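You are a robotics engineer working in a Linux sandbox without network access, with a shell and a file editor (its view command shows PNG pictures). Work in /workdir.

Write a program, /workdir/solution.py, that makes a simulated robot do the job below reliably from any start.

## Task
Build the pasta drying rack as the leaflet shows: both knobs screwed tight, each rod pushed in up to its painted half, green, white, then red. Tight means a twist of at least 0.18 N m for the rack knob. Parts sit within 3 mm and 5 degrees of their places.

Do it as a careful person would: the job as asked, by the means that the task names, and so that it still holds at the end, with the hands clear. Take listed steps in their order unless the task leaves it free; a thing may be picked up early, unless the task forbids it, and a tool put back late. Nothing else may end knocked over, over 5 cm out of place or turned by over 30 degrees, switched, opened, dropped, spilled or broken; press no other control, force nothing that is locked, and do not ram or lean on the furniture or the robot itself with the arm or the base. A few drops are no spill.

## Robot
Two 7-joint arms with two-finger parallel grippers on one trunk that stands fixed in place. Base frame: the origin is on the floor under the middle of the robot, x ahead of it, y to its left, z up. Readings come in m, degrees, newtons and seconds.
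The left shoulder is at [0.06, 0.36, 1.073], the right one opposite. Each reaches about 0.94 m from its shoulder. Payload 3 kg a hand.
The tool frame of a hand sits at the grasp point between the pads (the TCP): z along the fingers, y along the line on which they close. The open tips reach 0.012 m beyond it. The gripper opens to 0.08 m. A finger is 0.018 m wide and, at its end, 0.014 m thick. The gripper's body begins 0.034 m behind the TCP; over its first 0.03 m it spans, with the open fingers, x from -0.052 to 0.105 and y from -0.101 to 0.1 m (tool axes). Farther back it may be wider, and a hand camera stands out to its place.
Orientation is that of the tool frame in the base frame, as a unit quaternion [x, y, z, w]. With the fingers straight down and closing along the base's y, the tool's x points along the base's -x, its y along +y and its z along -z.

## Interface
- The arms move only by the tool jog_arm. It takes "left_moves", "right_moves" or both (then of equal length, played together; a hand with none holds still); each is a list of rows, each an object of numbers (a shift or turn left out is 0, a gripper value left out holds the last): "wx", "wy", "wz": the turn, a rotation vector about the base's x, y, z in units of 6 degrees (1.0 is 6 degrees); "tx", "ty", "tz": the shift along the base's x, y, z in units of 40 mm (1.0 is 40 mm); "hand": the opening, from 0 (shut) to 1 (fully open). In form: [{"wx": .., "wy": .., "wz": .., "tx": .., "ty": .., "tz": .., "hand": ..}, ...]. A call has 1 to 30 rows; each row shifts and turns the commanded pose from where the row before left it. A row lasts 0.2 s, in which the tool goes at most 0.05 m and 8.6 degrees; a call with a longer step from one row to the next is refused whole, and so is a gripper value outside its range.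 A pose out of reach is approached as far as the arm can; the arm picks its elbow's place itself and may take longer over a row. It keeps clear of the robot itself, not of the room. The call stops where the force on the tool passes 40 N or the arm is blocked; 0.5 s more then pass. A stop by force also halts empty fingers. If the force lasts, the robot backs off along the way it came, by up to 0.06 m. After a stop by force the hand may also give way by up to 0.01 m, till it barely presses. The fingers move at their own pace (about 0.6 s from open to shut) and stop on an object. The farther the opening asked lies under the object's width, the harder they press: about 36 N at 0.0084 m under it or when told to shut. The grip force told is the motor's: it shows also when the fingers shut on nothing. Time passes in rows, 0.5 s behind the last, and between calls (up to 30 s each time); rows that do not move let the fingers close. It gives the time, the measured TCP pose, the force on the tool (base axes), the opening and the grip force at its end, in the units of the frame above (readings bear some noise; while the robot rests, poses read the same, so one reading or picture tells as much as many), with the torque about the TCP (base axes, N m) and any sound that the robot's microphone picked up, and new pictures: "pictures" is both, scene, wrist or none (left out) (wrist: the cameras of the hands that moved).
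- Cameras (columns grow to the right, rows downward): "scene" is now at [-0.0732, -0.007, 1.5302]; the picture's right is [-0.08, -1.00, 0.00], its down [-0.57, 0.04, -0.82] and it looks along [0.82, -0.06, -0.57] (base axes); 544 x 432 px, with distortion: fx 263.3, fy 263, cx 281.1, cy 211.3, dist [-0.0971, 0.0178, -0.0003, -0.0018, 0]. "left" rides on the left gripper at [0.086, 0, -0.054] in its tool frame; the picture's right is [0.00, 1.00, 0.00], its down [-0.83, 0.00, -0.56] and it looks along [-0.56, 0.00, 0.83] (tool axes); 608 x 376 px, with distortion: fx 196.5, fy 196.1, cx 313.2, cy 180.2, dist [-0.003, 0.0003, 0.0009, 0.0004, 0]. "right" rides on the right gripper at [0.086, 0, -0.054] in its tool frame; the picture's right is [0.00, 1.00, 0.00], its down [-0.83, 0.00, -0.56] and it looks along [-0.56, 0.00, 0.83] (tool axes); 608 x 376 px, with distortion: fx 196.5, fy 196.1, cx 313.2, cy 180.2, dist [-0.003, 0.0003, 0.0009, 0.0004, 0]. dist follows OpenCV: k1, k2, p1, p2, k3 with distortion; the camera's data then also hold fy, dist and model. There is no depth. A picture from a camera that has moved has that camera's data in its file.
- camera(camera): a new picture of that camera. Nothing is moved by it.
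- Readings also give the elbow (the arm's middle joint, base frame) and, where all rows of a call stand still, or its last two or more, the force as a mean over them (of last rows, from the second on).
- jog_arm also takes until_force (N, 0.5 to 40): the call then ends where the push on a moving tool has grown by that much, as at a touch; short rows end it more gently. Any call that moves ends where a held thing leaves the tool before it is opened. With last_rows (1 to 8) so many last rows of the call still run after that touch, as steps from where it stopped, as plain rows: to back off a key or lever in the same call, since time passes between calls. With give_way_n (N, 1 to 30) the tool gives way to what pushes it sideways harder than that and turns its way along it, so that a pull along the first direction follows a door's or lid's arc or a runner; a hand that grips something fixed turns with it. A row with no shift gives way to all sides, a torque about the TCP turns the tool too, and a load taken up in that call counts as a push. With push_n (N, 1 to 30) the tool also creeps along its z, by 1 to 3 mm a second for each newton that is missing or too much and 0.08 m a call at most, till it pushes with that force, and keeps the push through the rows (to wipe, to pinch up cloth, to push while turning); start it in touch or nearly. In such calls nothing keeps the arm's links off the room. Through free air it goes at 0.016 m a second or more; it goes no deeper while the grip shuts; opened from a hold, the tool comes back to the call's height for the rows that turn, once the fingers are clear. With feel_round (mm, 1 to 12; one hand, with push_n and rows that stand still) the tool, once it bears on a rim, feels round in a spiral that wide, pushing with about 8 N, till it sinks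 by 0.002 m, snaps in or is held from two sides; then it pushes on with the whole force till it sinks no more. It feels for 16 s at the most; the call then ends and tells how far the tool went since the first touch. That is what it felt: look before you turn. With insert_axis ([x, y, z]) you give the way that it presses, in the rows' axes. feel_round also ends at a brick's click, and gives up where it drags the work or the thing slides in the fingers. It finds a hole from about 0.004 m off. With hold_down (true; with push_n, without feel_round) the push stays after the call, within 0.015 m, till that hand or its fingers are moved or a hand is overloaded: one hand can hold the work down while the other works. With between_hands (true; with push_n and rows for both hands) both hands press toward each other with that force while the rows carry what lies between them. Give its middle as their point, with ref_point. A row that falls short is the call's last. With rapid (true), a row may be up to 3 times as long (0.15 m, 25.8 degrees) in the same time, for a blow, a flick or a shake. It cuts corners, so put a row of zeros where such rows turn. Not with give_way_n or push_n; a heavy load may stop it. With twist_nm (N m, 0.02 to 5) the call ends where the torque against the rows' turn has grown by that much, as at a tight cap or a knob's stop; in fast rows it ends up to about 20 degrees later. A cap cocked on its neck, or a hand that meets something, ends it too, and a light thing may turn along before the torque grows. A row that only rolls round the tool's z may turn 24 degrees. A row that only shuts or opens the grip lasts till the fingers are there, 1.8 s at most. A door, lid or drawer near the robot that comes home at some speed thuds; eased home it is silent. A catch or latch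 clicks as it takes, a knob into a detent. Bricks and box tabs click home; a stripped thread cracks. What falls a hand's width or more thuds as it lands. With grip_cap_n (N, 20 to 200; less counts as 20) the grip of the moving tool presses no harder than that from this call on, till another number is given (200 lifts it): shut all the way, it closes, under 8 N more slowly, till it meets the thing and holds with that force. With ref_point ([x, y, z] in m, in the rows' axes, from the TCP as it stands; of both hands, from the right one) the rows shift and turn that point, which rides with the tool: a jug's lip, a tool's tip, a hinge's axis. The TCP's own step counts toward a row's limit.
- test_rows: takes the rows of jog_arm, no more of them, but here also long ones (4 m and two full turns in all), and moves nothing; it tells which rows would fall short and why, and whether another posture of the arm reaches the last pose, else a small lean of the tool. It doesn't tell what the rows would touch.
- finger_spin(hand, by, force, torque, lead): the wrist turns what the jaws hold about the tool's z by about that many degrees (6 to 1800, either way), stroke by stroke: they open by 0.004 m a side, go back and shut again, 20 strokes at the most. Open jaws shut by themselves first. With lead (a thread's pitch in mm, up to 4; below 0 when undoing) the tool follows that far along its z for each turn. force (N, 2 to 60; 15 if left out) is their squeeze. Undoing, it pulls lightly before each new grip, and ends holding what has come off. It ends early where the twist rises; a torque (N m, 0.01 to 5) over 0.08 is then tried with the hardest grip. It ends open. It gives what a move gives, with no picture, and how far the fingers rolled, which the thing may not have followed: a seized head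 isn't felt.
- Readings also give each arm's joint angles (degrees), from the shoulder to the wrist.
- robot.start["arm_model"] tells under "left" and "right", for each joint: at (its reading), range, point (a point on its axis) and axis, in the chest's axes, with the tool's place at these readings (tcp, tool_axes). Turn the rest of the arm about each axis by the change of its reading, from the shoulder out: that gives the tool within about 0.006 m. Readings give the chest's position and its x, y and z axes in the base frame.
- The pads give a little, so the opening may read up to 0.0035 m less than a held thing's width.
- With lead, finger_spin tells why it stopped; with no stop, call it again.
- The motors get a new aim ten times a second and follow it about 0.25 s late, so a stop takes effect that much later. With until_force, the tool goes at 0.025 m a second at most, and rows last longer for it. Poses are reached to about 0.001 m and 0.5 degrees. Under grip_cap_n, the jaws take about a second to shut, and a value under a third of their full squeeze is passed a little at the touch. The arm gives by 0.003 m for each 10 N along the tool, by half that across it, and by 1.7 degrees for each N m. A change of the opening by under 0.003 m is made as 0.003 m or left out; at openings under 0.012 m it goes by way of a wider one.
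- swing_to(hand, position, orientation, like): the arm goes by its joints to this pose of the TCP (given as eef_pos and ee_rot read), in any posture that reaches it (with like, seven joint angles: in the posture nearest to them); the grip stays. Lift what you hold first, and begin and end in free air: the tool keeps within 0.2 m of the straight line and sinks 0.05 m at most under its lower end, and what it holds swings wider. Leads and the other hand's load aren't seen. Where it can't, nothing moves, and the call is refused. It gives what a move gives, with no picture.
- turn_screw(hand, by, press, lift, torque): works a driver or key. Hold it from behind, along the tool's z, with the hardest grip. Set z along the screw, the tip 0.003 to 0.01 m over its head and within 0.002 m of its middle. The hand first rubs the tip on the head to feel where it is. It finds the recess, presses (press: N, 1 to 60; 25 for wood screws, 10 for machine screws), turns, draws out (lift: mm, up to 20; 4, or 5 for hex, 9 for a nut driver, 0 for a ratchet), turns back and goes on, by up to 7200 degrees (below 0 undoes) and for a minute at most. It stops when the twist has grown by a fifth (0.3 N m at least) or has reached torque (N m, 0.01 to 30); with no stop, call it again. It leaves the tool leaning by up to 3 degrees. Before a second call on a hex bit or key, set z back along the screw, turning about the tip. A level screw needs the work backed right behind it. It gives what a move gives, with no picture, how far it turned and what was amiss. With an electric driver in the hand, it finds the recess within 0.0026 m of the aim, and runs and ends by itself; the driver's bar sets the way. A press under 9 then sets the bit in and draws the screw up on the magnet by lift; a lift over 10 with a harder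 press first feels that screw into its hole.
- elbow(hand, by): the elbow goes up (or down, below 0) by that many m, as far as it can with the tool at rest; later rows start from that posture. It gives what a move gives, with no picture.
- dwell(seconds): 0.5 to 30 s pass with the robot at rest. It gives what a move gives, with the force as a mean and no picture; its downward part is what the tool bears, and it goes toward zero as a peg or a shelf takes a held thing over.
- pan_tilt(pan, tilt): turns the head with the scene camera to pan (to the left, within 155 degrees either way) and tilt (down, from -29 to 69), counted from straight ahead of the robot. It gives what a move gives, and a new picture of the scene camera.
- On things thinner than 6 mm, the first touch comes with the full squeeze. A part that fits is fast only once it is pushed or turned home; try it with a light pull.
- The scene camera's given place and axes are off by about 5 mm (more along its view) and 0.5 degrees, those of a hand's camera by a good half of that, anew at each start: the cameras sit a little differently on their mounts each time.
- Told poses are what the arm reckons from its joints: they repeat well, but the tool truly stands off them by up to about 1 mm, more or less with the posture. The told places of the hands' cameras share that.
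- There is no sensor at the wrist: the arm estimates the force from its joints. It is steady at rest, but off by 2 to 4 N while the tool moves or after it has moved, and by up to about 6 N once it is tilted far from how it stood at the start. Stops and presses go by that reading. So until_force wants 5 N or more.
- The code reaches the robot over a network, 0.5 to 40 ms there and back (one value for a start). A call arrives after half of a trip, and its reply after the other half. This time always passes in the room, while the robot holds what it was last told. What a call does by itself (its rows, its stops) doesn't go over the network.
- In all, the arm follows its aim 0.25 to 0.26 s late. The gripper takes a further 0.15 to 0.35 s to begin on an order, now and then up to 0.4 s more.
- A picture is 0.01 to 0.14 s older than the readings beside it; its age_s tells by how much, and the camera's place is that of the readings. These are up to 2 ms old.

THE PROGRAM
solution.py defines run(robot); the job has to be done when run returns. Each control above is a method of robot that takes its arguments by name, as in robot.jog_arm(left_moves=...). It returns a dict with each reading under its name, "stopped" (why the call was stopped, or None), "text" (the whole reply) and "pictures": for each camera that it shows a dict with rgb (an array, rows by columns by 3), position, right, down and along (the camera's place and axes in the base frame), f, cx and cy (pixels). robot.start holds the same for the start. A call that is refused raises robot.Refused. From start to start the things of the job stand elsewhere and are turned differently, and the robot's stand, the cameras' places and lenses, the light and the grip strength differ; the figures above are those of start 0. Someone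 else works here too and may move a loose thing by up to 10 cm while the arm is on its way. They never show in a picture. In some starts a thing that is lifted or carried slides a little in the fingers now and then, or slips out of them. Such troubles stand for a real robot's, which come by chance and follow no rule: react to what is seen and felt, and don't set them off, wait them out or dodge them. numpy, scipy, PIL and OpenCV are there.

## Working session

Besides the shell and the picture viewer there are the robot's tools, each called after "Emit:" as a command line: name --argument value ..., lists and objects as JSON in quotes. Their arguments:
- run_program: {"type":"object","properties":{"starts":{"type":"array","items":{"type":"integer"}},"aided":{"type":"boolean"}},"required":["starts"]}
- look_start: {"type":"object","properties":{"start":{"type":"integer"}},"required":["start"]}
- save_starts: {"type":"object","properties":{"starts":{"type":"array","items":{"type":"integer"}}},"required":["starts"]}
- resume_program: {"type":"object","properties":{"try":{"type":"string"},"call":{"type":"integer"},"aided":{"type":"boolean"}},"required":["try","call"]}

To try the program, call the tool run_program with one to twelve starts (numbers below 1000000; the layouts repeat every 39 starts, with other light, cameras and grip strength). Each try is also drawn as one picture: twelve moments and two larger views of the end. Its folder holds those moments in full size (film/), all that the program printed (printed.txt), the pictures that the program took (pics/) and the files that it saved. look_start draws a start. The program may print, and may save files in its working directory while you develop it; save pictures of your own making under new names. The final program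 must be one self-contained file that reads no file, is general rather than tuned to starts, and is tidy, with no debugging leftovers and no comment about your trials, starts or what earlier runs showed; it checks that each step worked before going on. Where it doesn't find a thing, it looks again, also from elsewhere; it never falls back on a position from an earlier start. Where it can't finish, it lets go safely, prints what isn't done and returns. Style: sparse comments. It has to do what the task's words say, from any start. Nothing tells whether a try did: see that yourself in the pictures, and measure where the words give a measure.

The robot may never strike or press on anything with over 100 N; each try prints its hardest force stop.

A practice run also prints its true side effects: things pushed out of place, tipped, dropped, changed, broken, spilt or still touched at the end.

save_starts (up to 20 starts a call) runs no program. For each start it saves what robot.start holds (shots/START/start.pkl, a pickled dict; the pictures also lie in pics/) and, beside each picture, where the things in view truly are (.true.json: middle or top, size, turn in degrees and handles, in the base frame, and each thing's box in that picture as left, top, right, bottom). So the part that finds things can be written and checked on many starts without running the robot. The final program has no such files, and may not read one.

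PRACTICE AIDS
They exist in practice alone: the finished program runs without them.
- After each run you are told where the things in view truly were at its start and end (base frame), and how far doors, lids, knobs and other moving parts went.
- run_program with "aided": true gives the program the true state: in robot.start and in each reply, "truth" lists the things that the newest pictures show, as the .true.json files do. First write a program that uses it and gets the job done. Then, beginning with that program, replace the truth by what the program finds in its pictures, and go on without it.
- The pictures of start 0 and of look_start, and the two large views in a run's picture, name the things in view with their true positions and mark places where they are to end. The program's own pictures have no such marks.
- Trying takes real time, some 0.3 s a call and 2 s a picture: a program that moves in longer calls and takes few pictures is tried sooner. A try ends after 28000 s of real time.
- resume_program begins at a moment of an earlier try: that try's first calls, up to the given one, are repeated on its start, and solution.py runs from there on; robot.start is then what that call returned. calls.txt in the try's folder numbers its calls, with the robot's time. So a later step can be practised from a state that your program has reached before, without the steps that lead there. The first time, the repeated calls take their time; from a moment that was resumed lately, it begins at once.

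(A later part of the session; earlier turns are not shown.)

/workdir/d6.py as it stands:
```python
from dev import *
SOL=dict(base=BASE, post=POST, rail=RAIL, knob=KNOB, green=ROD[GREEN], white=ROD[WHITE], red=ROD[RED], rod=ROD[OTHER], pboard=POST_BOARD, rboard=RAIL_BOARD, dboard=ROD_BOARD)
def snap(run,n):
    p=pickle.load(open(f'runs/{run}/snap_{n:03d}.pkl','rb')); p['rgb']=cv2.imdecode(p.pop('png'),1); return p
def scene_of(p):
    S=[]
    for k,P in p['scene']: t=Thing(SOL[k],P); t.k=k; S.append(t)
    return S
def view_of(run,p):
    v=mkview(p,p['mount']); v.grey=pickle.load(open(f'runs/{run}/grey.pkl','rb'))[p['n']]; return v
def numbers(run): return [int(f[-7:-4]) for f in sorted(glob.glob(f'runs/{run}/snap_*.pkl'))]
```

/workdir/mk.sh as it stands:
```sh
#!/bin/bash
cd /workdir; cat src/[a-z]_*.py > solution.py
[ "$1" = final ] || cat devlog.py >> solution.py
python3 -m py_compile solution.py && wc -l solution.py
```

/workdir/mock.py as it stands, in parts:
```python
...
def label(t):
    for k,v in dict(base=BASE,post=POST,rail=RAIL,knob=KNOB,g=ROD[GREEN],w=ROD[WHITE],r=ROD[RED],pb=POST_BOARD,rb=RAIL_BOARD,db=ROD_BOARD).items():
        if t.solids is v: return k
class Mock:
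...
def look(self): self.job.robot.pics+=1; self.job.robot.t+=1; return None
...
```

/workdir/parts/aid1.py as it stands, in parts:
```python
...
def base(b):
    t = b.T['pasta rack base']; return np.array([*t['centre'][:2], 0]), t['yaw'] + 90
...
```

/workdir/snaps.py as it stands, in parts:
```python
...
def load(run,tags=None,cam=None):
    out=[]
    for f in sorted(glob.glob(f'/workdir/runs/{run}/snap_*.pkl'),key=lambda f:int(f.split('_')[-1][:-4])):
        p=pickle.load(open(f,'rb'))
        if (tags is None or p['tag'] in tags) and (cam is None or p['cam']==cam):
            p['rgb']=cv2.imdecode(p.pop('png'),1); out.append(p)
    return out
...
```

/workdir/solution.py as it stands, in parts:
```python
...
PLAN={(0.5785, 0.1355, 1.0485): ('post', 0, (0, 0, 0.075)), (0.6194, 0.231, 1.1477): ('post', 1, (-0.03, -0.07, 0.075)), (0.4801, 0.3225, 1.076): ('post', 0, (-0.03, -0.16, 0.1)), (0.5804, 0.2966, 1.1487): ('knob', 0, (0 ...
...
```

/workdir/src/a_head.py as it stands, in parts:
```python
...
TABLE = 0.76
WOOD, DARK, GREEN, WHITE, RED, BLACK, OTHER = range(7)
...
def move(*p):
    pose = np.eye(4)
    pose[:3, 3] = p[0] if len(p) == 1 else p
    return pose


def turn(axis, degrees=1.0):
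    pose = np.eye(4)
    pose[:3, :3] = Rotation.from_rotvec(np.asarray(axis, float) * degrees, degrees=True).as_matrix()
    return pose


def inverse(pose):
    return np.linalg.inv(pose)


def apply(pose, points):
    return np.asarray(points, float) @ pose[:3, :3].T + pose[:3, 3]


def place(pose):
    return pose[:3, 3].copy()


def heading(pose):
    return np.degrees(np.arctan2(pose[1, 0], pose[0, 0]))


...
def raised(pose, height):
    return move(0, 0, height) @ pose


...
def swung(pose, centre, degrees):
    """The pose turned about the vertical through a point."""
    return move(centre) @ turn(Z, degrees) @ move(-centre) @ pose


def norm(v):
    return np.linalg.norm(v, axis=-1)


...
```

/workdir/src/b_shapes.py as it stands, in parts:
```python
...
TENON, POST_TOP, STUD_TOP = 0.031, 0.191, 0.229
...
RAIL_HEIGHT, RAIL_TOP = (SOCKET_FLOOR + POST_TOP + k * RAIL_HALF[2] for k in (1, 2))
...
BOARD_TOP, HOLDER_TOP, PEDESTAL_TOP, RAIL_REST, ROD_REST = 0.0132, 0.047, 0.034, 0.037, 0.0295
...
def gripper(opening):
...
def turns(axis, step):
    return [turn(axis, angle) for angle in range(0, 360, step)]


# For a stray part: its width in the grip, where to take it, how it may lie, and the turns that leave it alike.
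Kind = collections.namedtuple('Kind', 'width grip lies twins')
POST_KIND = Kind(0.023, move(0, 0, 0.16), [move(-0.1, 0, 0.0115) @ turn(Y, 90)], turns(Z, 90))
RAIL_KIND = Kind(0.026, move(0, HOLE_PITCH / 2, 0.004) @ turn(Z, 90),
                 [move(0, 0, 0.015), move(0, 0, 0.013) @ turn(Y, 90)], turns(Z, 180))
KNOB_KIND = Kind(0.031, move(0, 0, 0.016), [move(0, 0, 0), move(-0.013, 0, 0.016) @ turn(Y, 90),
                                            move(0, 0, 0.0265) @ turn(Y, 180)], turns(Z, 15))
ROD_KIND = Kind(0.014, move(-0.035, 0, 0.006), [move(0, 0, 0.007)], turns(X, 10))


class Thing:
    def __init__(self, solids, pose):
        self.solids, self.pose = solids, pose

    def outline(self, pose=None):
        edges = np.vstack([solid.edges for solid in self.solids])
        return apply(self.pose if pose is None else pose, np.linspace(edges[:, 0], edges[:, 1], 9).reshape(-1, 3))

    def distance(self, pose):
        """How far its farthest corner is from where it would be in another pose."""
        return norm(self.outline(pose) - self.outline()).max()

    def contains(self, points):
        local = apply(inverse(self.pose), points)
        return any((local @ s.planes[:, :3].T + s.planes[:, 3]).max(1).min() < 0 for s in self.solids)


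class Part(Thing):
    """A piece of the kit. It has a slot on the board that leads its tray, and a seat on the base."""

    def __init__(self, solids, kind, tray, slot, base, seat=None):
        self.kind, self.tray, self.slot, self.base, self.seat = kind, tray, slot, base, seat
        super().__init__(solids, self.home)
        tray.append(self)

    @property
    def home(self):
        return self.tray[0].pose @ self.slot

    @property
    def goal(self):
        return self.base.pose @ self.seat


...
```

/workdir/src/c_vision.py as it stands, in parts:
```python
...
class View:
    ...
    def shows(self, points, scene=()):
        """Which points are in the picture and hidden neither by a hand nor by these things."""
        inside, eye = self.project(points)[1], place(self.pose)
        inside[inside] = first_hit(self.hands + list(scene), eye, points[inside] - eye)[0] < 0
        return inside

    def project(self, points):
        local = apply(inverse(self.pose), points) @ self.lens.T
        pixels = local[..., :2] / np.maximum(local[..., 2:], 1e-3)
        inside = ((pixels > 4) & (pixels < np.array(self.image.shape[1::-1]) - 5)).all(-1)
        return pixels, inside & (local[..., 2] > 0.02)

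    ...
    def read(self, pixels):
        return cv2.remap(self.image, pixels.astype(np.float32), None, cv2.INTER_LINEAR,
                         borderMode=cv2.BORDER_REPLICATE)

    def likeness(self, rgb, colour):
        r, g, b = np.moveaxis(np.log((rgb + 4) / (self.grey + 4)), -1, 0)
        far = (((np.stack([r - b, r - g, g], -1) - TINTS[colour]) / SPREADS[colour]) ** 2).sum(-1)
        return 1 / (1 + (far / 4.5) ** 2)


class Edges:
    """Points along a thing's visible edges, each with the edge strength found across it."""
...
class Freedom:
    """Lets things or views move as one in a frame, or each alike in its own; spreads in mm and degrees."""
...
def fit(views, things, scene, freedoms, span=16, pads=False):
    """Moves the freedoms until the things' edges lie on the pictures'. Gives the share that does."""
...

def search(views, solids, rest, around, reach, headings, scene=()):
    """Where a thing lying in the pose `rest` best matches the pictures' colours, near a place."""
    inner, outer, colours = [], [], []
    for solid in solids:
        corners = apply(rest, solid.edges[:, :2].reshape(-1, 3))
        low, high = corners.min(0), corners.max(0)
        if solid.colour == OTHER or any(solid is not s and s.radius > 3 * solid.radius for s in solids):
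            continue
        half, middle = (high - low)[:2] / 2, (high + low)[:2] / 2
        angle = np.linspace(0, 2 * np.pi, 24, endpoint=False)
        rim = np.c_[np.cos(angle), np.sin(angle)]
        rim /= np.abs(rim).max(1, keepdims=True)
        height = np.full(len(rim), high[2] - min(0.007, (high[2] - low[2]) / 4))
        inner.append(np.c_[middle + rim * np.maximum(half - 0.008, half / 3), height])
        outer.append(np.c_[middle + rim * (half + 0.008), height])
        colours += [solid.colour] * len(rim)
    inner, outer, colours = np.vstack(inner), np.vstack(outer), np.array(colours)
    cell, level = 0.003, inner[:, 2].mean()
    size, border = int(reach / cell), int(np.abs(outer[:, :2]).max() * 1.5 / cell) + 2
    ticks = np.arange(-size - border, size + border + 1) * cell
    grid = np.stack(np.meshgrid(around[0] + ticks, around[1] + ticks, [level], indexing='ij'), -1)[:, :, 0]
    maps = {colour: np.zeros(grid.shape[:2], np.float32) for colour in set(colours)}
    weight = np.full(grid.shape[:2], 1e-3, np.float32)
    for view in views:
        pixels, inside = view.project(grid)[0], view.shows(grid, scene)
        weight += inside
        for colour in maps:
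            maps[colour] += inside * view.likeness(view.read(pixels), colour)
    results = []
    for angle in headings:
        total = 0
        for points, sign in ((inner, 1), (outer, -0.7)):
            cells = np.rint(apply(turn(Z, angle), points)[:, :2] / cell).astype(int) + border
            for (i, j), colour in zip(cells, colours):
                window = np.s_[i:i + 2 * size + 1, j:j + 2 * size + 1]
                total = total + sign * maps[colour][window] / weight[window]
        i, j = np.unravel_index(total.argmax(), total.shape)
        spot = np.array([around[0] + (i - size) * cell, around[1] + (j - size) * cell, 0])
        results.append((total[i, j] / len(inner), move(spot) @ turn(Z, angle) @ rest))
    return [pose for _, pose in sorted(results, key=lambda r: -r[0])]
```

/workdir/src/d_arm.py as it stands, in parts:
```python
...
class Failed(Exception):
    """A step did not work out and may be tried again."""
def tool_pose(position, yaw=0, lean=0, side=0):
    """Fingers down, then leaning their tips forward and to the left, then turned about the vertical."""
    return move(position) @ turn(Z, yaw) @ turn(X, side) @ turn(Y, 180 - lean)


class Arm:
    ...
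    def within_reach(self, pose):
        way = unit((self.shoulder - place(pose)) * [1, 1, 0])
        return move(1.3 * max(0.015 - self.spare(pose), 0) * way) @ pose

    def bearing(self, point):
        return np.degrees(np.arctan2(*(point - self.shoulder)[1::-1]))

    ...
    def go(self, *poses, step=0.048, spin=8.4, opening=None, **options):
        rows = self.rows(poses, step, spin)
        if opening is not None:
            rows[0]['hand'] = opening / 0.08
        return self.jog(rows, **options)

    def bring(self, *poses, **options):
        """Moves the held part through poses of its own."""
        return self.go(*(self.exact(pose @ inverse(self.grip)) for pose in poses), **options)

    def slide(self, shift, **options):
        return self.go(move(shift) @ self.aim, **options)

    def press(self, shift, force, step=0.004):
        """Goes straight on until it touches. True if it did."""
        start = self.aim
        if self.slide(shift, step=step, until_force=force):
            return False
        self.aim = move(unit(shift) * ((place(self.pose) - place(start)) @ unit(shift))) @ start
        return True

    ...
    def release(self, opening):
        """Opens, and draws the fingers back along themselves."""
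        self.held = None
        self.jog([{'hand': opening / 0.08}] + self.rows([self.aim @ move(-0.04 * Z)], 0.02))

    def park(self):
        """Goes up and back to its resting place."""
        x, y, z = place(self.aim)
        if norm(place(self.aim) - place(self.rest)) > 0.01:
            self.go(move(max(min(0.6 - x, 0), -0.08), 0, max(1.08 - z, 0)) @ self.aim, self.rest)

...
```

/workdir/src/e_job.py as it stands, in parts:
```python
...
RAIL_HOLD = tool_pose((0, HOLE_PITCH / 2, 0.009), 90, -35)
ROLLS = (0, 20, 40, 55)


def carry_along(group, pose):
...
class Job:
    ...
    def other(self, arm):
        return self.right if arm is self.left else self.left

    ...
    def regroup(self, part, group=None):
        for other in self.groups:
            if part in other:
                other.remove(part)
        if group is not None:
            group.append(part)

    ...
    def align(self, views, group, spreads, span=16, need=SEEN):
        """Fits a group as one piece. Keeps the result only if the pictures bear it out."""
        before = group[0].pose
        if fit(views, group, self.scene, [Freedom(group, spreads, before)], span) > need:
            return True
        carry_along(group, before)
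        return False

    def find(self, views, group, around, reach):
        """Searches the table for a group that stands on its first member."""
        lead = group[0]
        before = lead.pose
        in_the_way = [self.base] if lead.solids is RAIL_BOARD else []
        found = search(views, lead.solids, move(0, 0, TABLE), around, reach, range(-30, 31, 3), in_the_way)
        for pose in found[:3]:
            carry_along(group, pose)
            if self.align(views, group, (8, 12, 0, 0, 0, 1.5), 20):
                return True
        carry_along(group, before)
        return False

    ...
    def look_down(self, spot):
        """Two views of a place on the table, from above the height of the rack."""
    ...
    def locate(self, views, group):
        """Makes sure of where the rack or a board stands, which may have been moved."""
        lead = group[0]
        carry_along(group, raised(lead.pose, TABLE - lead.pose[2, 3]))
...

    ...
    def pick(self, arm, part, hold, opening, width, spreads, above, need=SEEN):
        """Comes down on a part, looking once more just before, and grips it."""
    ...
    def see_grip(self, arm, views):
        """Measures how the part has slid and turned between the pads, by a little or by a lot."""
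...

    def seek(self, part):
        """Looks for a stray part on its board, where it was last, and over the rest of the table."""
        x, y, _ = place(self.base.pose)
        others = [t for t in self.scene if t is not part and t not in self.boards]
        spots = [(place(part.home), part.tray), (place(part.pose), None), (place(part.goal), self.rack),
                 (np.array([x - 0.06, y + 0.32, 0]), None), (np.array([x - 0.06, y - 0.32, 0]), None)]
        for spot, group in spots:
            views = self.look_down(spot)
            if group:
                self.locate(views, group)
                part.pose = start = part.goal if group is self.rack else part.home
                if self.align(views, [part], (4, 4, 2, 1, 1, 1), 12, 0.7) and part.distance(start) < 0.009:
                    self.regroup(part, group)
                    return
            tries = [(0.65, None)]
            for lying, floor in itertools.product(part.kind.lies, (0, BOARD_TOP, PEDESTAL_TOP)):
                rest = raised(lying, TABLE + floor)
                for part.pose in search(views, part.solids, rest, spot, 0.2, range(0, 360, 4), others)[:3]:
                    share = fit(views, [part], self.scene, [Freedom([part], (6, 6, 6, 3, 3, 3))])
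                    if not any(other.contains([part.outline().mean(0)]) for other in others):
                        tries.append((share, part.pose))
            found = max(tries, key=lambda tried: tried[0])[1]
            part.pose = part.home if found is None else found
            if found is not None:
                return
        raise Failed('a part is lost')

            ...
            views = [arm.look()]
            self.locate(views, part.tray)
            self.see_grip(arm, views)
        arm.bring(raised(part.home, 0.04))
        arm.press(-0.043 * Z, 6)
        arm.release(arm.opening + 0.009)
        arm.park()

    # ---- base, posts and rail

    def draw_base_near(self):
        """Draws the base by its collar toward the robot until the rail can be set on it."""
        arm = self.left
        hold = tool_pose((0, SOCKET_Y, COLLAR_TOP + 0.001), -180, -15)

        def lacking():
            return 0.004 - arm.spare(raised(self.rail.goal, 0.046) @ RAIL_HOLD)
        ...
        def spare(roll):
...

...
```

View /workdir/v/m.png

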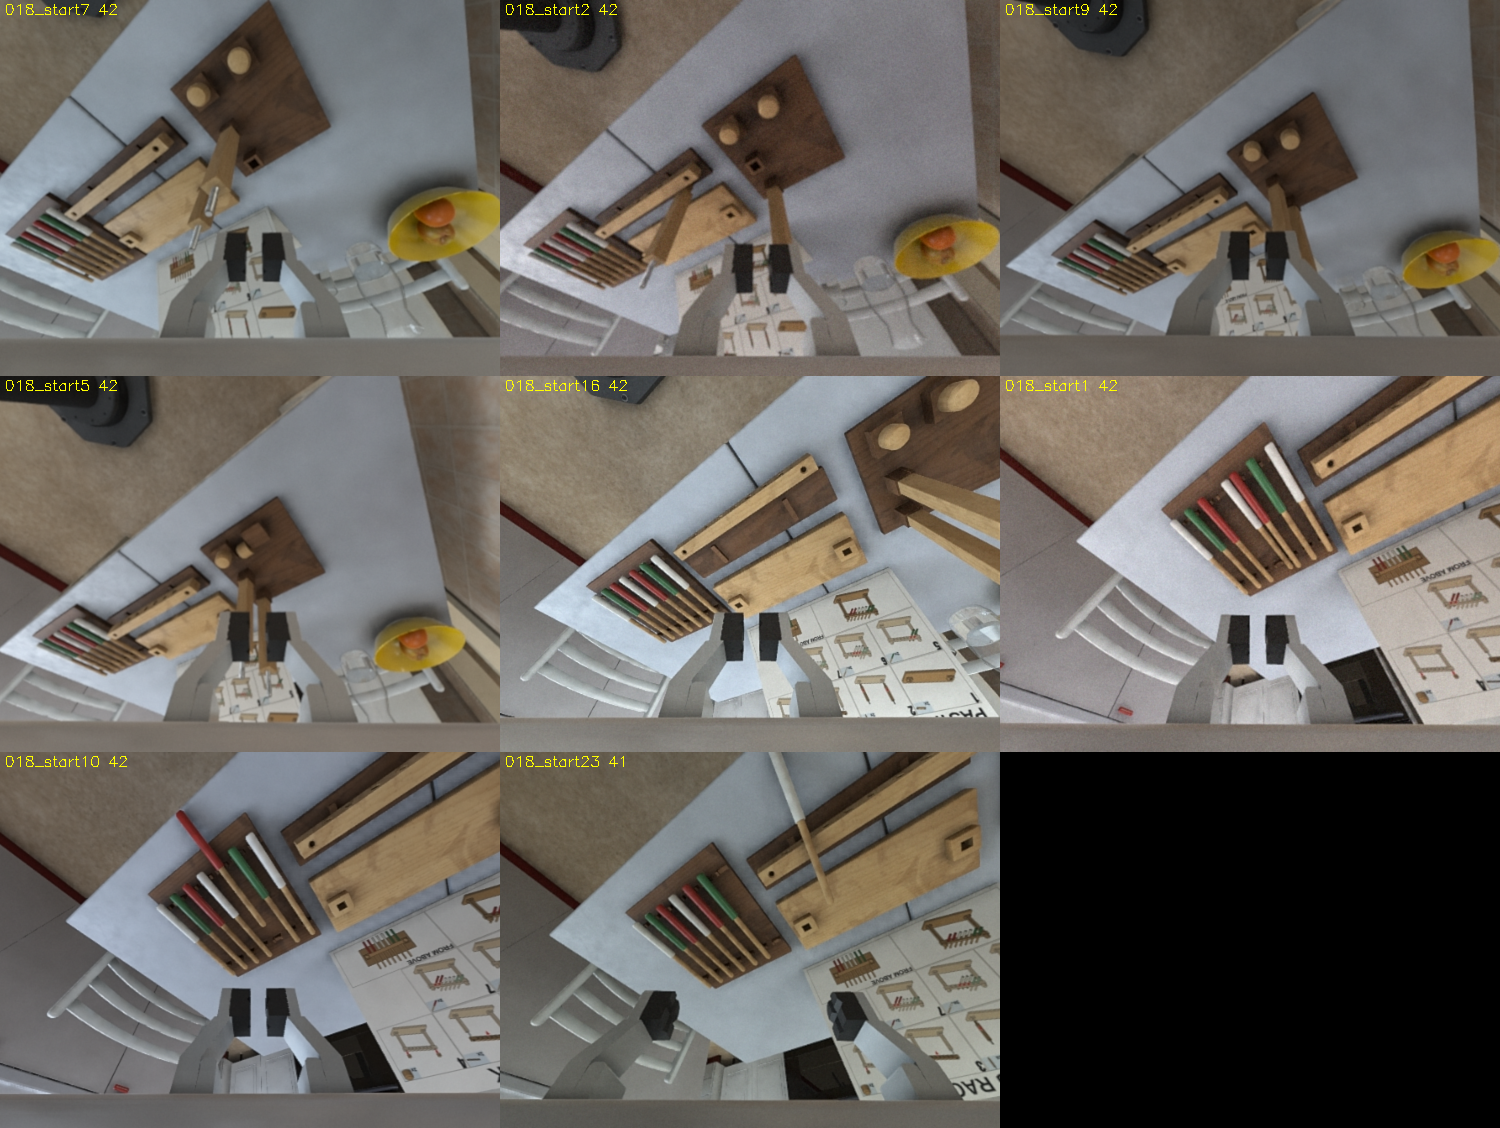

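```bash
cd /workdir; for s in 7 9 5 16 1 10; do echo == $s; awk '/look_down/{f=1} f{print; n++} /FAILED a part/{if(f)exit}' runs/018_start$s/log.txt | grep fit | cut -c1-80 | sort -k3 -r | head -5; done; sed -n 50,75p runs/018_start6/log.txt | cut -c1-170
```

```text
== 7
      fit 0.2s 0.98 pboard d1.0 err[-0.7 -0.4] 0.2
      fit 0.0s 0.88 post d8.6 err[-79.7 -102.9 -89.9] 6.2
      fit 0.0s 0.88 post d7.7 err[-79.0 -102.6 -101.0] -8.6
      fit 0.0s 0.87 post d9.8 err[-76.6 -102.5 -109.1] -11.5
      fit 0.1s 0.57 post d11.2 err[-83.2 -110.3 -66.1] 20.5
== 9
      fit 0.2s 0.97 pboard d1.1 err[0.4 1.5] 0.4
      fit 0.0s 0.83 knob d1.1 err[165.6 -40.0 -17.9]
      fit 0.0s 0.75 knob d5.9 err[173.0 -39.1 -21.7]
      fit 0.0s 0.69 knob d5.0 err[150.8 -42.2 1.7]
      fit 0.0s 0.63 knob d11.1 err[160.1 -36.7 -9.2]
== 5
      fit 0.2s 0.96 pboard d0.8 err[-0.7 -0.1] 0.2
      fit 0.0s 0.92 knob d4.3 err[136.3 -71.4 -5.9]
      fit 0.1s 0.92 knob d4.3 err[129.4 -71.0 -4.2]
      fit 0.0s 0.77 knob d5.5 err[125.3 -28.0 -0.8]
      fit 0.0s 0.73 knob d5.2 err[132.3 -72.0 -1.2]
== 16
      fit 0.1s 1.00 rboard d1.5 err[-0.3 -0.1] -0.2
      fit 0.1s 1.00 rail d2.9 err[-0.8 -1.1 1.1] 0.3
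      fit 0.1s 1.00 rail d2.9 err[-0.8 -1.1 1.1] 0.3
      fit 0.1s 1.00 rail d14.2 err[-0.8 -1.0 1.0] 0.3
      fit 0.1s 0.99 rail d16.8 err[-0.8 -1.1 1.2] 0.3
== 1
      fit 0.1s 1.00 white d32.1 err[0.9 -0.6 0.4] -4.5 tilt87
      fit 0.1s 1.00 white d24.8 err[0.8 -0.6 0.6] -4.5 tilt87
      fit 0.1s 1.00 white d23.7 err[0.8 -0.6 0.6] -4.5 tilt87
      fit 0.1s 1.00 white d22.6 err[0.8 -0.6 0.6] -4.5 tilt87
      fit 0.1s 1.00 white d19.6 err[0.9 -0.6 0.7] -4.5 tilt87
== 10
      fit 0.1s 0.98 red d52.6 err[0.1 -0.4 -1.4] 44.9 tilt102
      fit 0.1s 0.98 red d50.3 err[0.2 -0.4 -1.3] 44.9 tilt102
      fit 0.1s 0.98 red d40.4 err[0.2 -0.4 -1.3] 44.9 tilt102
      fit 0.1s 0.98 red d37.8 err[0.1 -0.5 -1.4] 44.9 tilt102
      fit 0.1s 0.98 red d37.1 err[0.2 -0.4 -1.3] 44.9 tilt102
      fit 0.1s 0.35 rail d22.9 err[30.2 -158.8 -7.5] 0.9
      fit 0.1s 0.45 rail d19.8 err[-22.1 6.2 -11.6] -8.7
      fit 0.1s 0.47 rail d20.1 err[-21.9 6.4 -12.0] -8.7
      fit 0.1s 0.42 rail d10.8 err[-22.1 6.3 -11.7] -8.7
      fit 0.1s 0.93 rail d11.4 err[-0.3 -0.3 2.3] 0.0
      fit 0.1s 0.91 rail d11.6 err[-0.2 -0.3 2.0] -0.0
      fit 0.1s 0.93 rail d16.1 err[-0.3 -0.2 2.1] 0.0
      fit 0.1s 0.25 rail d18.6 err[17.9 10.6 -28.7] 38.7
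      fit 0.1s 0.31 rail d9.0 err[16.8 1.5 -22.5] 32.9
      fit 0.1s 0.23 rail d25.1 err[55.7 -201.4 -8.1] 24.7
      fit 0.1s 0.29 rail d29.3 err[6.8 4.9 -14.7] 26.4
      fit 0.1s 0.29 rail d28.1 err[7.0 -2.1 -12.6] -31.9
      fit 0.1s 0.24 rail d29.8 err[-14.9 -2.7 -13.6] -10.1
      fit 0.1s 0.37 rail d13.9 err[0.1 1.8 1.7] -30.4
      fit 0.1s 0.39 rail d10.7 err[-0.2 1.1 2.9] -43.4
      fit 0.1s 0.35 rail d22.3 err[0.8 2.2 -0.2] -26.0
45 t68 l drop_build/retrieve [637.4 102.6 923.8] e [-0.6 1.6 0.5] [-0.2 0.2 -0.1] F [0 -0 2] Tz 0.04 o8.1 q [81 52 -70 104 54 67 91] 
46 t69 l retrieve/pick [678.0 101.9 863.7] e [0.0 0.9 0.4] [-0.2 0.2 0.1] F [-2 -0 0] Tz -0.05 o38.1 q [72 60 -63 94 59 65 91] 
48 look left retrieve/pick
      fit 0.0s 0.99 rail d2.1 err[0.6 -0.1 1.9] -0.1
49 t72 l retrieve/pick [678.4 101.5 803.1] e [-0.5 1.2 0.6] [0.2 -0.1 -0.0] F [1 -0 3] Tz 0.1 o38.1 q [69 65 -59 93 63 61 89] 
50 t73 l retrieve/pick [678.3 101.5 803.2] e [-0.6 1.2 0.7] [0.2 -0.1 -0.0] F [0 1 3] Tz 0.08 o26.0 q [69 65 -59 94 63 61 89] 
51 t74 l drop_build/retrieve [678.7 101.3 855.0] e [-0.2 1.0 -7.5] [0.1 -0.0 0.1] F [-1 -0 0] Tz -0.11 o0.0 q [71 60 -62 95 59 64 91] stopped in row 6 (left hand): the he
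FAILED a part slipped out of the fingers
52 t76 l drop_build [678.5 101.1 855.2] e [-0.2 -0.2 0.2] [0.1 -0.1 -0.2] F [-1 -0 0] Tz -0.03 o8.1 q [71 60 -62 95 59 64 91] 
53 t77 l drop_build [679.1 101.0 894.7] e [0.2 -0.3 -0.3] [-0.0 0.0 -0.2] F [0 -0 1] Tz 0.08 o8.1 q [72 57 -64 95 56 66 92] 
```

```bash
cd /workdir; export OMP_NUM_THREADS=1; sed -n 34,46p runs/018_start6/log.txt | cut -c1-150; python3 d8.py 018 >/dev/null; cat d8.py; cat > r2.py <<'EOF'
from d6 import *
import mock
from mock import Mock
def job_at(run,n):
    i=int(run.split('start')[1])%39; m=Mock(i); j=Job(m); m.job=j; p=snap(run,n)
    for t,(k,P) in zip(j.scene,p['scene']): t.pose=P; t.solids=SOL[k]
    return j,p
if __name__=='__main__':
  for run in sys.argv[1:]:
    ns=numbers(run); n=ns[-1]; j,p=job_at(run,n)
    for t in j.scene:
        print(mock.label(t),place(t.pose).round(3),end='; ')
    print()
    print([ (t['name'],t['centre'],t['yaw'],t['tilt']) for t in p['truth'] if 'board' not in t['name']][:12])
EOF
python3 r2.py 018_start16 | cut -c1-1500
```

```text
32 t42 l drop_build/set_rail [682.5 100.2 855.9] e [0.5 -0.4 0.6] [-0.2 0.0 -0.3] F [0 1 0] Tz -0.06 o0.0 q [5 37 14 104 44 39 71] 
FAILED let go on purpose
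33 t43 l drop_build [682.5 100.2 855.9] e [0.5 -0.4 0.6] [-0.2 0.0 -0.3] F [0 1 0] Tz -0.07 o8.1 q [5 37 14 104 44 39 71] 
34 t44 l drop_build [682.4 122.9 888.8] e [0.3 -0.6 0.7] [-0.2 0.0 -0.3] F [2 -2 2] Tz -0.25 o8.1 q [4 32 13 106 43 42 72] 
35 t48 l drop_build [480.2 499.5 1100.7] e [0.2 -0.5 0.7] [-0.2 0.1 -0.0] F [0 0 4] Tz -0.02 o8.1 q [-10 -20 -8 135 -3 65 -16] 
36 t49 r drop_build [479.6 -499.6 1099.4] e [-0.4 0.4 -0.6] [-0.0 0.0 0.1] F [2 1 -0] Tz 0.15 o80.0 q [-2 -20 -15 135 -6 65 -14] 
37 t50 r drop_build [479.2 -499.6 1138.9] e [-0.8 0.4 -1.1] [-0.0 0.0 0.1] F [0 0 -1] Tz -0.01 o80.0 q [-2 -22 -14 130 -6 71 -14] 
38 t51 r drop_build [479.5 -499.4 1100.0] e [-0.5 0.6 0.0] [-0.0 0.0 0.1] F [0 1 -1] Tz 0.1 o80.0 q [-2 -20 -15 135 -6 65 -14] 
39 t54 l seek/look_down [599.7 141.7 1081.5] e [-0.5 0.8 1.5] [0.1 -0.0 -0.3] F [1 -1 1] Tz 0.0 o8.1 q [10 6 13 110 -2 65 -12] 
41 look left seek/look_down
42 t58 l seek/look_down [600.3 26.4 1081.1] e [0.1 0.2 1.1] [-0.1 0.2 -0.2] F [-0 0 1] Tz 0.06 o8.1 q [21 15 12 97 -3 68 68] 
44 look left seek/look_down
      fit 0.1s 0.98 rboard d1.4 err[0.4 0.4] -0.2
from d6 import *
spots=np.mgrid[0.58:0.98:0.008,-0.4:0.62:0.008,TABLE:TABLE+1].reshape(3,-1).T
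l=lambda g:[np.log(g[0]/g[2]),np.log(g[0]/g[1]),np.log(g[1])]
for run in sorted(glob.glob(f'runs/{sys.argv[1]}_start*')):
    run=run[5:]; R={'left':[],'right':[]}; G={'left':[],'right':[]}; out={}
    for f in sorted(glob.glob(f'runs/{run}/snap_*.pkl')):
        p=snap(run,int(f[-7:-4])); S=scene_of(p); v=mkview(p,p['mount'],S,G[p['cam']]); out[p['n']]=v.grey
        R[p['cam']].append(l(v.grey))
    pickle.dump(out,open(f'runs/{run}/grey.pkl','wb'))
    print(run[4:],*[f'{h[0]} RB first {a[0][0]:.2f} {np.min(a,0)[0]:.2f}..{np.max(a,0)[0]:.2f} G {np.exp(np.min(a,0)[2]):.0f}..{np.exp(np.max(a,0)[2]):.0f} |' for h,a in R.items()])
base [0.87 0.18 0.76]; pb [0.79 0.5  0.76]; post [0.79 0.45 0.78]; post [0.86 0.45 0.78]; knob [0.71 0.53 0.79]; knob [0.71 0.45 0.79]; db [ 0.76 -0.13  0.76]; w [ 0.77 -0.03  0.79]; g [ 0.77 -0.06  0.79]; r [ 0.77 -0.1   0.79]; w [ 0.76 -0.13  0.79]; r [ 0.76 -0.17  0.79]; g [ 0.76 -0.2   0.79]; w [ 0.76 -0.24  0.79]; rb [0.73 0.18 0.76]; rail [0.68 0.18 0.78]; 
[('rack post', [0.789, 0.448, 0.89], -90.0, 0), ('rack post', [0.861, 0.448, 0.89], -90.0, 0), ('rack rail', [0.681, 0.183, 0.775], -90.0, 0), ('green drying rod', [0.767, -0.06, 0.79], -92.0, 90), ('green drying rod', [0.762, -0.202, 0.79], -92.0, 90), ('white drying rod', [0.768, -0.024, 0.79], -92.0, 90), ('white drying rod', [0.764, -0.132, 0.79], -92.0, 90), ('white drying rod', [0.761, -0.24, 0.79], -92.0, 90), ('red drying rod', [0.765, -0.096, 0.79], -92.0, 90), ('red drying rod', [0.763, -0.168, 0.79], -92.0, 90), ('rack knob', [0.71, 0.528, 0.807], -90.0, 0), ('rack knob', [0.71, 0.448, 0.807], -90.0, 0)]
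```

```bash
cd /workdir; export OMP_NUM_THREADS=1; sed -n 46,49p runs/018_start6/log.txt | cut -c1-150; cat > r3.py <<'EOF'
from r2 import *
import collections
def why(j,part):
    width, grip, _, twins = part.kind; C=collections.Counter()
    for arm, twin, lean in itertools.product(j.arms, twins, range(-50, 61, 5)):
        hold = grip @ tool_pose((0, 0, 0), 0, lean)
        there, home = part.pose @ twin @ hold, part.home @ hold
        yaw = heading(there @ turn(Z, 90)) + 90
        twist = abs((yaw - arm.bearing(place(there)) + 180) % 360 - 180)
        if abs(there[2,1])>=.14: C['side']+=1; continue
        if twist>=118: C['twist']+=1; continue
        if arm.spare(there, home, raised(there, 0.1))<=.008: C['reach']+=1; continue
        for nm,pose in (('there',there),('home',home)):
            hand = Thing(gripper(width+.012), pose); pts=hand.outline()
            if pts[:,2].min()<=TABLE+.002: C[nm+' table']+=1; break
            hit=[mock.label(t) for t in j.scene if t is not part and (t.contains(pts) or hand.contains(t.outline()))]
            if hit: C[nm+' '+','.join(hit)]+=1; break
        else: C['ok']+=1
    return dict(C)
for run,k in (('018_start16',15),('018_start10',None),('018_start1',None)):
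    j,p=job_at(run,numbers(run)[-1])
    part=max([t for t in j.scene if isinstance(t,Part)],key=lambda t:t.distance(t.home))
    print(run,mock.label(part),why(j,part))
EOF
python3 r3.py
```

```text
      fit 0.1s 0.98 rboard d1.4 err[0.4 0.4] -0.2
      fit 0.1s 0.44 rail d6.1 err[5.6 -1.6 -2.6] -8.6
      fit 0.1s 0.84 rail d50.5 err[-0.2 -0.4 1.7] -0.0
      fit 0.1s 0.80 rail d50.3 err[-0.0 -0.3 1.5] -0.0
018_start16 rail {'there rb': 32, 'there table': 14, 'reach': 23, 'twist': 23}
018_start10 r {'twist': 46, 'side': 1564, 'reach': 34, 'there table': 12}
018_start1 w {'twist': 46, 'side': 1564, 'reach': 35, 'there table': 11}
```

```bash
cd /workdir; export OMP_NUM_THREADS=1; cat > r4.py <<'EOF'
from r2 import *
run='018_start6'
for n in (25,29,41,44):
    try: p=snap(run,n)
    except: continue
    S=scene_of(p); print(n,p['tag'],[(t.k,place(t.pose).round(4),round(heading(t.pose),1)) for t in S if t.k in('rail','rboard')],[(t['name'],t['centre'],t['yaw'],t['tilt']) for t in p['truth'] if 'rail' in t['name']])
EOF
python3 r4.py; sed -n 15,33p runs/018_start6/log.txt | cut -c1-130
```

```text
41 seek/look_down [('rboard', array([0.68, 0.08, 0.76]), np.float64(0.0)), ('rail', array([0.68, 0.08, 0.85]), np.float64(-0.4))] [('rack rail', [0.681, 0.084, 0.797], -81.0, 0), ('rail board', [0.682, 0.083, 0.771], -90.0, 0)]
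44 seek/look_down [('rboard', array([0.68, 0.08, 0.76]), np.float64(0.0)), ('rail', array([0.68, 0.08, 0.85]), np.float64(-0.4))] [('rack rail', [0.681, 0.084, 0.797], -81.0, 0), ('rail board', [0.682, 0.083, 0.771], -90.0, 0)]
13 t14 r drop_build/survey [581.7 -276.6 999.4] e [0.2 0.5 -0.6] [-0.0 -0.0 -0.1] F [1 2 -1] Tz 0.08 o80.0 q [7 -2 2 135 -6 38 24]
15 look right drop_build/survey
16 t18 l drop_build/survey [651.7 112.3 1020.8] e [0.2 -0.6 0.8] [-0.1 -0.2 0.3] F [-0 -1 1] Tz 0.1 o80.0 q [26 17 -1 105 -11 55 7
18 look left drop_build/survey
      fit 0.6s 0.94 dboard d2.9 err[1.0 -1.4] -0.8
      fit 2.3s 0.91 base d1.6 err[0.2 0.2] 0.1; pboard d3.3 err[0.4 1.3] -0.0; dboard d2.1 err[0.1 -1.7] -0.4; rboard d2.0 err[0.2
19 t25 r drop_build/survey [479.2 -500.3 1099.8] e [-0.8 -0.3 -0.2] [0.3 -0.2 0.2] F [1 3 -1] Tz -0.14 o80.0 q [-2 -20 -15 135 -5 
20 t26 l set_rail/overview [630.9 202.7 1080.4] e [0.7 -0.5 0.4] [0.2 -0.1 0.0] F [1 -1 0] Tz 0.1 o80.0 q [19 -2 -2 128 -13 32 26]
22 look left set_rail/overview
      fit 0.0s 0.99 base d1.3 err[-0.1 1.3] 0.0
      fit 0.1s 1.00 rboard d0.5 err[0.1 1.3] 0.0
23 t31 l drop_build/set_rail [682.7 82.7 947.9] e [0.6 -0.8 0.9] [-0.1 -0.1 -0.0] F [1 0 1] Tz 0.18 o48.0 q [28 30 -5 94 3 55 112]
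24 t32 l set_rail/pick [682.5 100.2 887.0] e [0.4 -0.8 1.0] [-0.2 -0.2 0.0] F [1 -1 1] Tz 0.04 o48.0 q [5 33 14 105 43 41 73] 
26 look left set_rail/pick
      fit 0.0s 1.00 rail d1.0 err[0.5 -0.4 -0.0] 0.0
27 t36 l set_rail/pick [682.7 100.3 806.1] e [0.7 -0.3 0.8] [-0.2 0.0 -0.3] F [1 -0 2] Tz 0.12 o48.0 q [5 43 14 102 45 35 68] 
28 t37 l set_rail/pick [682.6 100.4 806.1] e [0.6 -0.2 0.8] [-0.2 0.0 -0.3] F [1 0 2] Tz 0.0 o26.0 q [5 43 14 102 45 35 68] 
29 t38 l drop_build/set_rail [682.4 100.3 855.1] e [0.4 -0.3 -0.2] [-0.2 0.0 -0.3] F [-0 2 -1] Tz -0.01 o26.0 q [5 37 14 104 44 39
30 t40 l drop_build/set_rail [682.5 100.3 856.0] e [0.5 -0.3 0.7] [-0.2 0.0 -0.3] F [0 1 0] Tz -0.07 o38.1 q [5 37 14 104 44 39 71
```

```bash
cd /workdir; mkdir -p old/src_v4a; cp src/*.py old/src_v4a/; python3 - <<'EOF'
def sub(path, a, b):
    s=open(path).read(); assert s.count(a)==1,(path,a,s.count(a)); open(path,'w').write(s.replace(a,b))
def between(path, a, b, new):
    s=open(path).read(); i=s.index(a); j=s.index(b,i) if b else len(s); open(path,'w').write(s[:i]+new+s[j:])
between('src/c_vision.py','def search(',None,'''def search(views, solids, rest, around, reach, headings, scene=()):
    """The three poses near a place where a thing lying as in `rest` best matches the pictures' colours."""
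    inner, outer, colours = [], [], []
    for solid in solids:
        if solid.colour == OTHER or any(other.radius > 3 * solid.radius for other in solids):
            continue
        corners = apply(rest, solid.edges[:, :2].reshape(-1, 3))
        low, high = corners.min(0), corners.max(0)
        half, middle = (high - low)[:2] / 2, (high + low)[:2] / 2
        angle = np.linspace(0, 2 * np.pi, 24, endpoint=False)
        rim = np.c_[np.cos(angle), np.sin(angle)]
        rim /= np.abs(rim).max(1, keepdims=True)
        height = np.full(len(rim), high[2] - min(0.007, (high[2] - low[2]) / 4))
        inner.append(np.c_[middle + rim * np.maximum(half - 0.008, half / 3), height])
        outer.append(np.c_[middle + rim * (half + 0.008), height])
        colours += [solid.colour] * len(rim)
    inner, outer, cell = np.vstack(inner), np.vstack(outer), 0.003
    size, border = int(reach / cell), int(np.abs(outer[:, :2]).max() * 1.5 / cell) + 2
    ticks = np.arange(-size - border, size + border + 1) * cell
    grid = np.stack(np.meshgrid(around[0] + ticks, around[1] + ticks, inner[:, 2].mean(), indexing='ij'), -1)[:, :, 0]
    maps, weight = dict.fromkeys(colours, 0), 1e-3
    for view in views:
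        rgb, inside = view.read(view.project(grid)[0]), view.shows(grid, scene)
        weight += inside
        for colour in maps:
            maps[colour] += inside * (view.likeness(rgb, colour) - (colour == WOOD) * view.likeness(rgb, DARK))
    totals = np.zeros((len(headings), 2 * size + 1, 2 * size + 1), np.float32)
    for total, angle in zip(totals, headings):
        for points, sign in ((inner, 1), (outer, -0.7)):
            cells = np.rint(apply(turn(Z, angle), points)[:, :2] / cell).astype(int) + border
            for (i, j), colour in zip(cells, colours):
                window = np.s_[i:i + 2 * size + 1, j:j + 2 * size + 1]
                total += sign * maps[colour][window] / weight[window]
    for _ in range(3):
        k, i, j = np.unravel_index(totals.argmax(), totals.shape)
        totals[:, max(i - 4, 0):i + 5, max(j - 4, 0):j + 5] = -np.inf
        yield move(around[0] + (i - size) * cell, around[1] + (j - size) * cell, 0) @ turn(Z, headings[k]) @ rest
''')
between('src/b_shapes.py','# For a stray part','class Thing:','''# For a stray part: its width in the grip, where to take it, how it may lie, and the turns that leave it alike.
Kind = collections.namedtuple('Kind', 'width grips lies twins')
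POST_KIND = Kind(0.0073, [move(0, 0, POST_TOP + 0.02)], [move(0, 0, 0), move(-0.1, 0, 0.0115) @ turn(Y, 90)],
                 turns(Z, 90))
RAIL_KIND = Kind(0.026, [move(0, y, 0.008) @ turn(Z, 90) for y in (0.0175, -0.0525)], [move(0, 0, 0.015)],
                 turns(Z, 180))
KNOB_KIND = Kind(0.031, [move(0, 0, 0.014)],
                 [move(0, 0, 0), move(-0.013, 0, 0.016) @ turn(Y, 90), move(0, 0, 0.0265) @ turn(Y, 180)], turns(Z, 15))
ROD_KIND = Kind(0.014, [move(x, 0, 0) for x in (-0.03, -0.06, -0.09)], [move(0, 0, 0.007)], turns(X, 15))


''')
sub('src/e_job.py','''        found = search(views, lead.solids, move(0, 0, TABLE), around, reach, range(-30, 31, 3), in_the_way)
        for pose in found[:3]:
''','''        for pose in search(views, lead.solids, move(0, 0, TABLE), around, reach, range(-30, 31, 3), in_the_way):
''')
between('src/e_job.py','    def seek(self','    # ---- base, posts and rail','''    def spot(self, views, part, around):
        """Searches the pictures for a part that lies loose near a place. True if it is there."""
        others = [thing for thing in self.scene if thing is not part and thing not in self.boards]
        tries = [(0.7, part.pose, False)]
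        for lying, floor in itertools.product(part.kind.lies, (0, BOARD_TOP, PEDESTAL_TOP)):
            rest = raised(lying, TABLE + floor)
            for part.pose in search(views, part.solids, rest, around, 0.2, range(0, 360, 5), others):
                share = fit(views, [part], self.scene, [Freedom([part], (6, 6, 6, 4, 4, 4))])
                plain, whole = (sum(Edges(view, part, scene, 1).clear.sum() for view in views)
                                for scene in (self.scene, []))
                if part.outline()[:, 2].min() > TABLE - 0.004:
                    tries.append((share * min(0.3 + plain / max(whole, 1), 1), part.pose, True))
        _, part.pose, found = max(tries, key=lambda tried: tried[0])
        return found

    def seek(self, part):
        """Looks for a stray part on its board, on the rack, where it was last, and to either side."""
        spots = [(part.home, part.tray), (part.goal, self.rack), (part.pose, None)]
        for pose, group in spots + [(self.base.pose @ move(-0.06, y, 0), None) for y in (0.32, -0.32)]:
            views = self.look_down(place(pose))
            if group:
                self.locate(views, group)
                part.pose = pose = part.goal if group is self.rack else part.home
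                if self.align(views, [part], (4, 4, 3, 1, 1, 1), 12, 0.7) and part.distance(pose) < 0.009:
                    return self.regroup(part, group)
            if self.spot(views, part, place(pose)):
                return
        raise Failed('a part is lost')

    def has_room(self, part, pose, hold):
        """Whether the open hand can come straight down to a part in this pose, and lift it out."""
        hand = Thing(gripper(part.kind.width + 0.012), pose @ hold)
        if hand.outline()[:, 2].min() < TABLE + 0.002 or Thing(hand.solids[:2], hand.pose).meets(Thing(part.solids, pose)):
            return False
        for height in np.arange(0, CLEAR_ABOVE, 0.015):
            moving = [Thing(hand.solids, raised(hand.pose, height)), Thing(part.solids, raised(pose, height + 0.04))]
            if any(one.meets(other) for one in moving for other in self.scene if other is not part):
                return False
        return True

    def plan_retrieval(self, part):
        """An arm, a way to see the part, and a hold that serve both where it lies and at its slot."""
        plans = []
        for twin, grip, lean, back in itertools.product(part.kind.twins, part.kind.grips, range(-60, 61, 10), (0, 3, 6)):
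            hold = grip @ tool_pose((0, 0, 0), 0, lean) @ move(0, 0, -back / 1000)
            there, home = part.pose @ twin @ hold, part.home @ hold
            for arm in self.arms if abs(there[2, 1]) < 0.15 and there[2, 2] < -0.5 else ():
                yaw = arm.side * (heading(there @ turn(Z, 90)) + 90 - arm.bearing(place(there)))
                yaw = (yaw + 200) % 360 - 200
                if yaw < 110 and arm.spare(there, home) > 0.008:
                    cost = max(there[2, 2], home[2, 2]) + abs(there[2, 1]) + abs(yaw) / 1000 + back / 50
                    plans.append((cost, arm, part.pose @ twin, hold, yaw * arm.side))
        for _, arm, pose, hold, yaw in sorted(plans, key=lambda plan: plan[0]):
            if self.has_room(part, pose, hold) and self.has_room(part, part.home, hold):
                return arm, pose, hold, yaw
        raise Failed('a part lies where it cannot be taken')

    def retrieve(self, part):
        """Finds a stray part and puts it back in its slot."""
        self.seek(part)
        if part in part.tray + self.rack:
            return
        arm, part.pose, hold, yaw = self.plan_retrieval(part)
        self.other(arm).park()
        above = arm.within_reach(raised(part.pose @ hold, CLEAR_ABOVE))
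        halfway = swung(above, place(above), -yaw / 2)
        arm.go(halfway, above, opening=part.kind.width + 0.012)
        self.pick(arm, part, hold, part.kind.width + 0.012, part.kind.width, (2, 2, 2, 1, 1, 1), 0.06 * part.pose[2, :3])
        arm.slide(0.06 * Z, step=0.012)
        arm.go(above, halfway)
        self.lay_back(arm)
        self.seek(part)
        if part not in part.tray:
            raise Failed('a part did not stay in its slot')

    def lay_back(self, arm):
        """Sets the held part down in its slot."""
        part = arm.held
        self.other(arm).park()
        arm.go(*(arm.within_reach(move(0, 0, CLEAR_ABOVE + TABLE - part.outline(pose)[:, 2].min()) @ pose @ inverse(arm.grip))
                 for pose in (part.pose, part.home)))
        arm.bring(raised(part.home, 0.05))
        with contextlib.suppress(Failed):
            views = [arm.look()]
            self.locate(views, part.tray)
            self.see_grip(arm, views)
        arm.bring(raised(part.home, 0.04))
        arm.press(-0.043 * Z, 6)
        arm.release(arm.opening + 0.009)
        arm.park()

''')
sub('src/e_job.py',"ROLLS = (0, 20, 40, 55)\n","ROLLS = (0, 20, 40, 55)\nCLEAR_ABOVE = 0.28\n")
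between('src/b_shapes.py','    def contains(self','class Part(','''    def contains(self, points):
        local = apply(inverse(self.pose), points)
        near = (local[norm(local - solid.centre) < solid.radius] for solid in self.solids)
        return any((p @ solid.planes[:, :3].T < -solid.planes[:, 3]).all(1).any() for p, solid in zip(near, self.solids))

    def meets(self, other):
        return self.contains(other.outline()) or other.contains(self.outline())


''')
EOF
./mk.sh
cat > r5.py <<'EOF'
from d6 import *
import pickle
class R:
    class Refused(Exception): pass
    def __init__(s,i): s.start=pickle.load(open(f'shots/{i}/start.pkl','rb'))
def name(t): return next(k for k,v in SOL.items() if v is t.solids)
def job_at(run,n):
    j=Job(R(int(run.split('start')[1])%39)); p=snap(run,n)
    for t,(k,P) in zip(j.scene,p['scene']): t.pose=P; t.solids=SOL[k]
    for r in j.rods: r.seat=move(0,0,RAIL_HEIGHT)
    return j,p
TRUE = dict(post='rack post', rail='rack rail', knob='rack knob', green='green drying rod', white='white drying rod', red='red drying rod')
if __name__=='__main__':
  for run in sys.argv[1:]:
    S=[n for n in numbers(run) if 'look_down' in snap(run,n)['tag']]
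    j,p=job_at(run,S[0]); part=max([t for t in j.scene if isinstance(t,Part)],key=lambda t:t.distance(t.home)); j.regroup(part)
    for a,b in list(zip(S[::2],S[1::2]))[:3]:
        V=[view_of(run,snap(run,n)) for n in (a,b)]; t0=time.time()
        j.locate(V,part.tray); around=place(part.home)
        ok=j.spot(V,part,around); c=apply(part.pose,Z*dict(post=0.1145,knob=0.0135).get(name(part),0))
        T=min([t for t in snap(run,b)['truth'] if t['name']==TRUE[name(part)]],key=lambda t:norm(c-t['centre']))
        print(run,a,name(part),ok,'err',((c-T['centre'])*1000).round(0),'tilt',T['tilt'],round(np.degrees(np.arccos(part.pose[2,2 if name(part) in('post','knob','rail') else 0]))),'%.1fs'%(time.time()-t0),end=' ')
        if ok:
            t0=time.time()
            try: arm,pose,hold,yaw=j.plan_retrieval(part); print('plan',arm.name,place(hold).round(3),'lean',round(np.degrees(np.arccos(-hold[2,2]))),'yaw',round(yaw),'%.1fs'%(time.time()-t0))
            except Failed as e: print('NO PLAN','%.1fs'%(time.time()-t0))
            break
        print()
EOF
export OMP_NUM_THREADS=1; python3 r5.py 018_start{7,2,9,5,6,16,1,10,23}
```

```text
1340 solution.py
018_start7 42 post True err [-1. -0.  0.] tilt 0 0 2.8s plan left [0.   0.   0.21] lean 10 yaw 99 0.5s
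018_start2 42 post False err [ -1.  -0. 103.] tilt 0 0 2.9s 
018_start2 54 post False err [ -1.  -0. 103.] tilt 0 0 2.9s 
018_start2 66 post False err [ -1.  -0. 103.] tilt 0 0 2.9s 
018_start9 42 knob True err [ 0.  1. -1.] tilt 0 2 3.2s plan left [0.   0.   0.01] lean 0 yaw -35 0.5s
018_start5 42 knob True err [ 1.  2. -2.] tilt 90 5 3.3s plan left [0.   0.   0.01] lean 10 yaw -84 0.7s
018_start6 41 rail True err [-0. -0.  2.] tilt 0 1 2.0s plan left [ 0.   -0.05  0.01] lean 0 yaw -53 0.5s
018_start16 42 rail True err [-1. -1.  1.] tilt 0 0 2.0s plan left [ 0.   -0.05  0.01] lean 0 yaw -69 0.5s
018_start1 42 white True err [ 1. -1.  0.] tilt 87 94 2.4s NO PLAN 0.8s
018_start10 42 red True err [ 0. -0. -1.] tilt 102 78 2.5s NO PLAN 6.6s
018_start23 41 white False err [ -7.  23. 137.] tilt 112 90 2.4s 
018_start23 48 white False err [ -7.  23. 137.] tilt 112 90 2.4s 
018_start23 60 white False err [ -7.  23. 137.] tilt 112 90 2.4s 
```

```bash
cd /workdir; sed -i 's/part.kind.width + 0.012/part.kind.width + 0.009/g' src/e_job.py; export OMP_NUM_THREADS=1; python3 r5.py 018_start{10,1}; cat > r6.py <<'EOF'
from r5 import *
import collections
run='018_start10'
S=[n for n in numbers(run) if 'look_down' in snap(run,n)['tag']]
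j,p=job_at(run,S[0]); part=max([t for t in j.scene if isinstance(t,Part)],key=lambda t:t.distance(t.home)); j.regroup(part)
V=[view_of(run,snap(run,n)) for n in S[:2]]; j.locate(V,part.tray); j.spot(V,part,place(part.home))
C=collections.Counter()
def room(self,part,pose,hold):
    w='home' if np.allclose(pose,part.home) else 'there'
    hand = Thing(gripper(part.kind.width + 0.009), pose @ hold)
    if hand.outline()[:, 2].min() < TABLE + 0.002: C[w,'table']+=1; return False
    if Thing(hand.solids[:2], hand.pose).meets(Thing(part.solids, pose)): C[w,'self']+=1; return False
    for height in np.arange(0, CLEAR_ABOVE, 0.015):
        moving = [Thing(hand.solids, raised(hand.pose, height)), Thing(part.solids, raised(pose, height + 0.04))]
        for k,one in enumerate(moving):
            for other in self.scene:
                if other is not part and one.meets(other): C[w,k,name(other),round(height,3)]+=1; return False
    C[w,'ok']+=1; return True
Job.has_room=room
try: print(j.plan_retrieval(part)[2])
except Failed: pass
print(C)
EOF
python3 r6.py
```

```text
018_start10 42 red True err [ 0. -0. -1.] tilt 102 78 2.3s plan left [-0.09  0.    0.  ] lean 0 yaw -132 0.9s
018_start1 42 white True err [ 1. -1.  0.] tilt 87 94 2.3s NO PLAN 0.7s
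[[-1.    0.    0.   -0.09]
 [ 0.    1.    0.    0.  ]
 [-0.    0.   -1.    0.  ]
 [ 0.    0.    0.    1.  ]]
Counter({('there', 'table'): 3, ('there', 0, 'dboard', np.float64(0.0)): 3, ('there', 'ok'): 2, ('there', 0, 'green', np.float64(0.0)): 2, ('home', 0, 'green', np.float64(0.0)): 1, ('home', 'ok'): 1})
```

```bash
cd /workdir; cat > plan2.txt <<'EOF'
{0:('post',0,(0.01,0,0.075)),7:('post',1,(-0.03,-0.07,0.075)),2:('post',0,(-0.03,-0.16,0.1)),
 3:('knob',0,(-0.07,0,0.05)),9:('knob',1,(-0.02,0.01,0.04)),5:('knob',0,(0.02,-0.03,0.2)),
 6:('rail',0,(0.06,0.02,0.12)),16:('rail',0,(-0.05,0,0.06)),
 8:('rod',0,(0,0,0.15)),1:('rod',3,(-0.04,0.0,0.06)),10:('rod',5,(-0.09,0.0,0.14)),23:('rod',2,(-0.09,0.06,0.16))}
EOF
python3 mkdrop.py plan2.txt; python3 -m py_compile solution.py
```

```text
1340 solution.py
```

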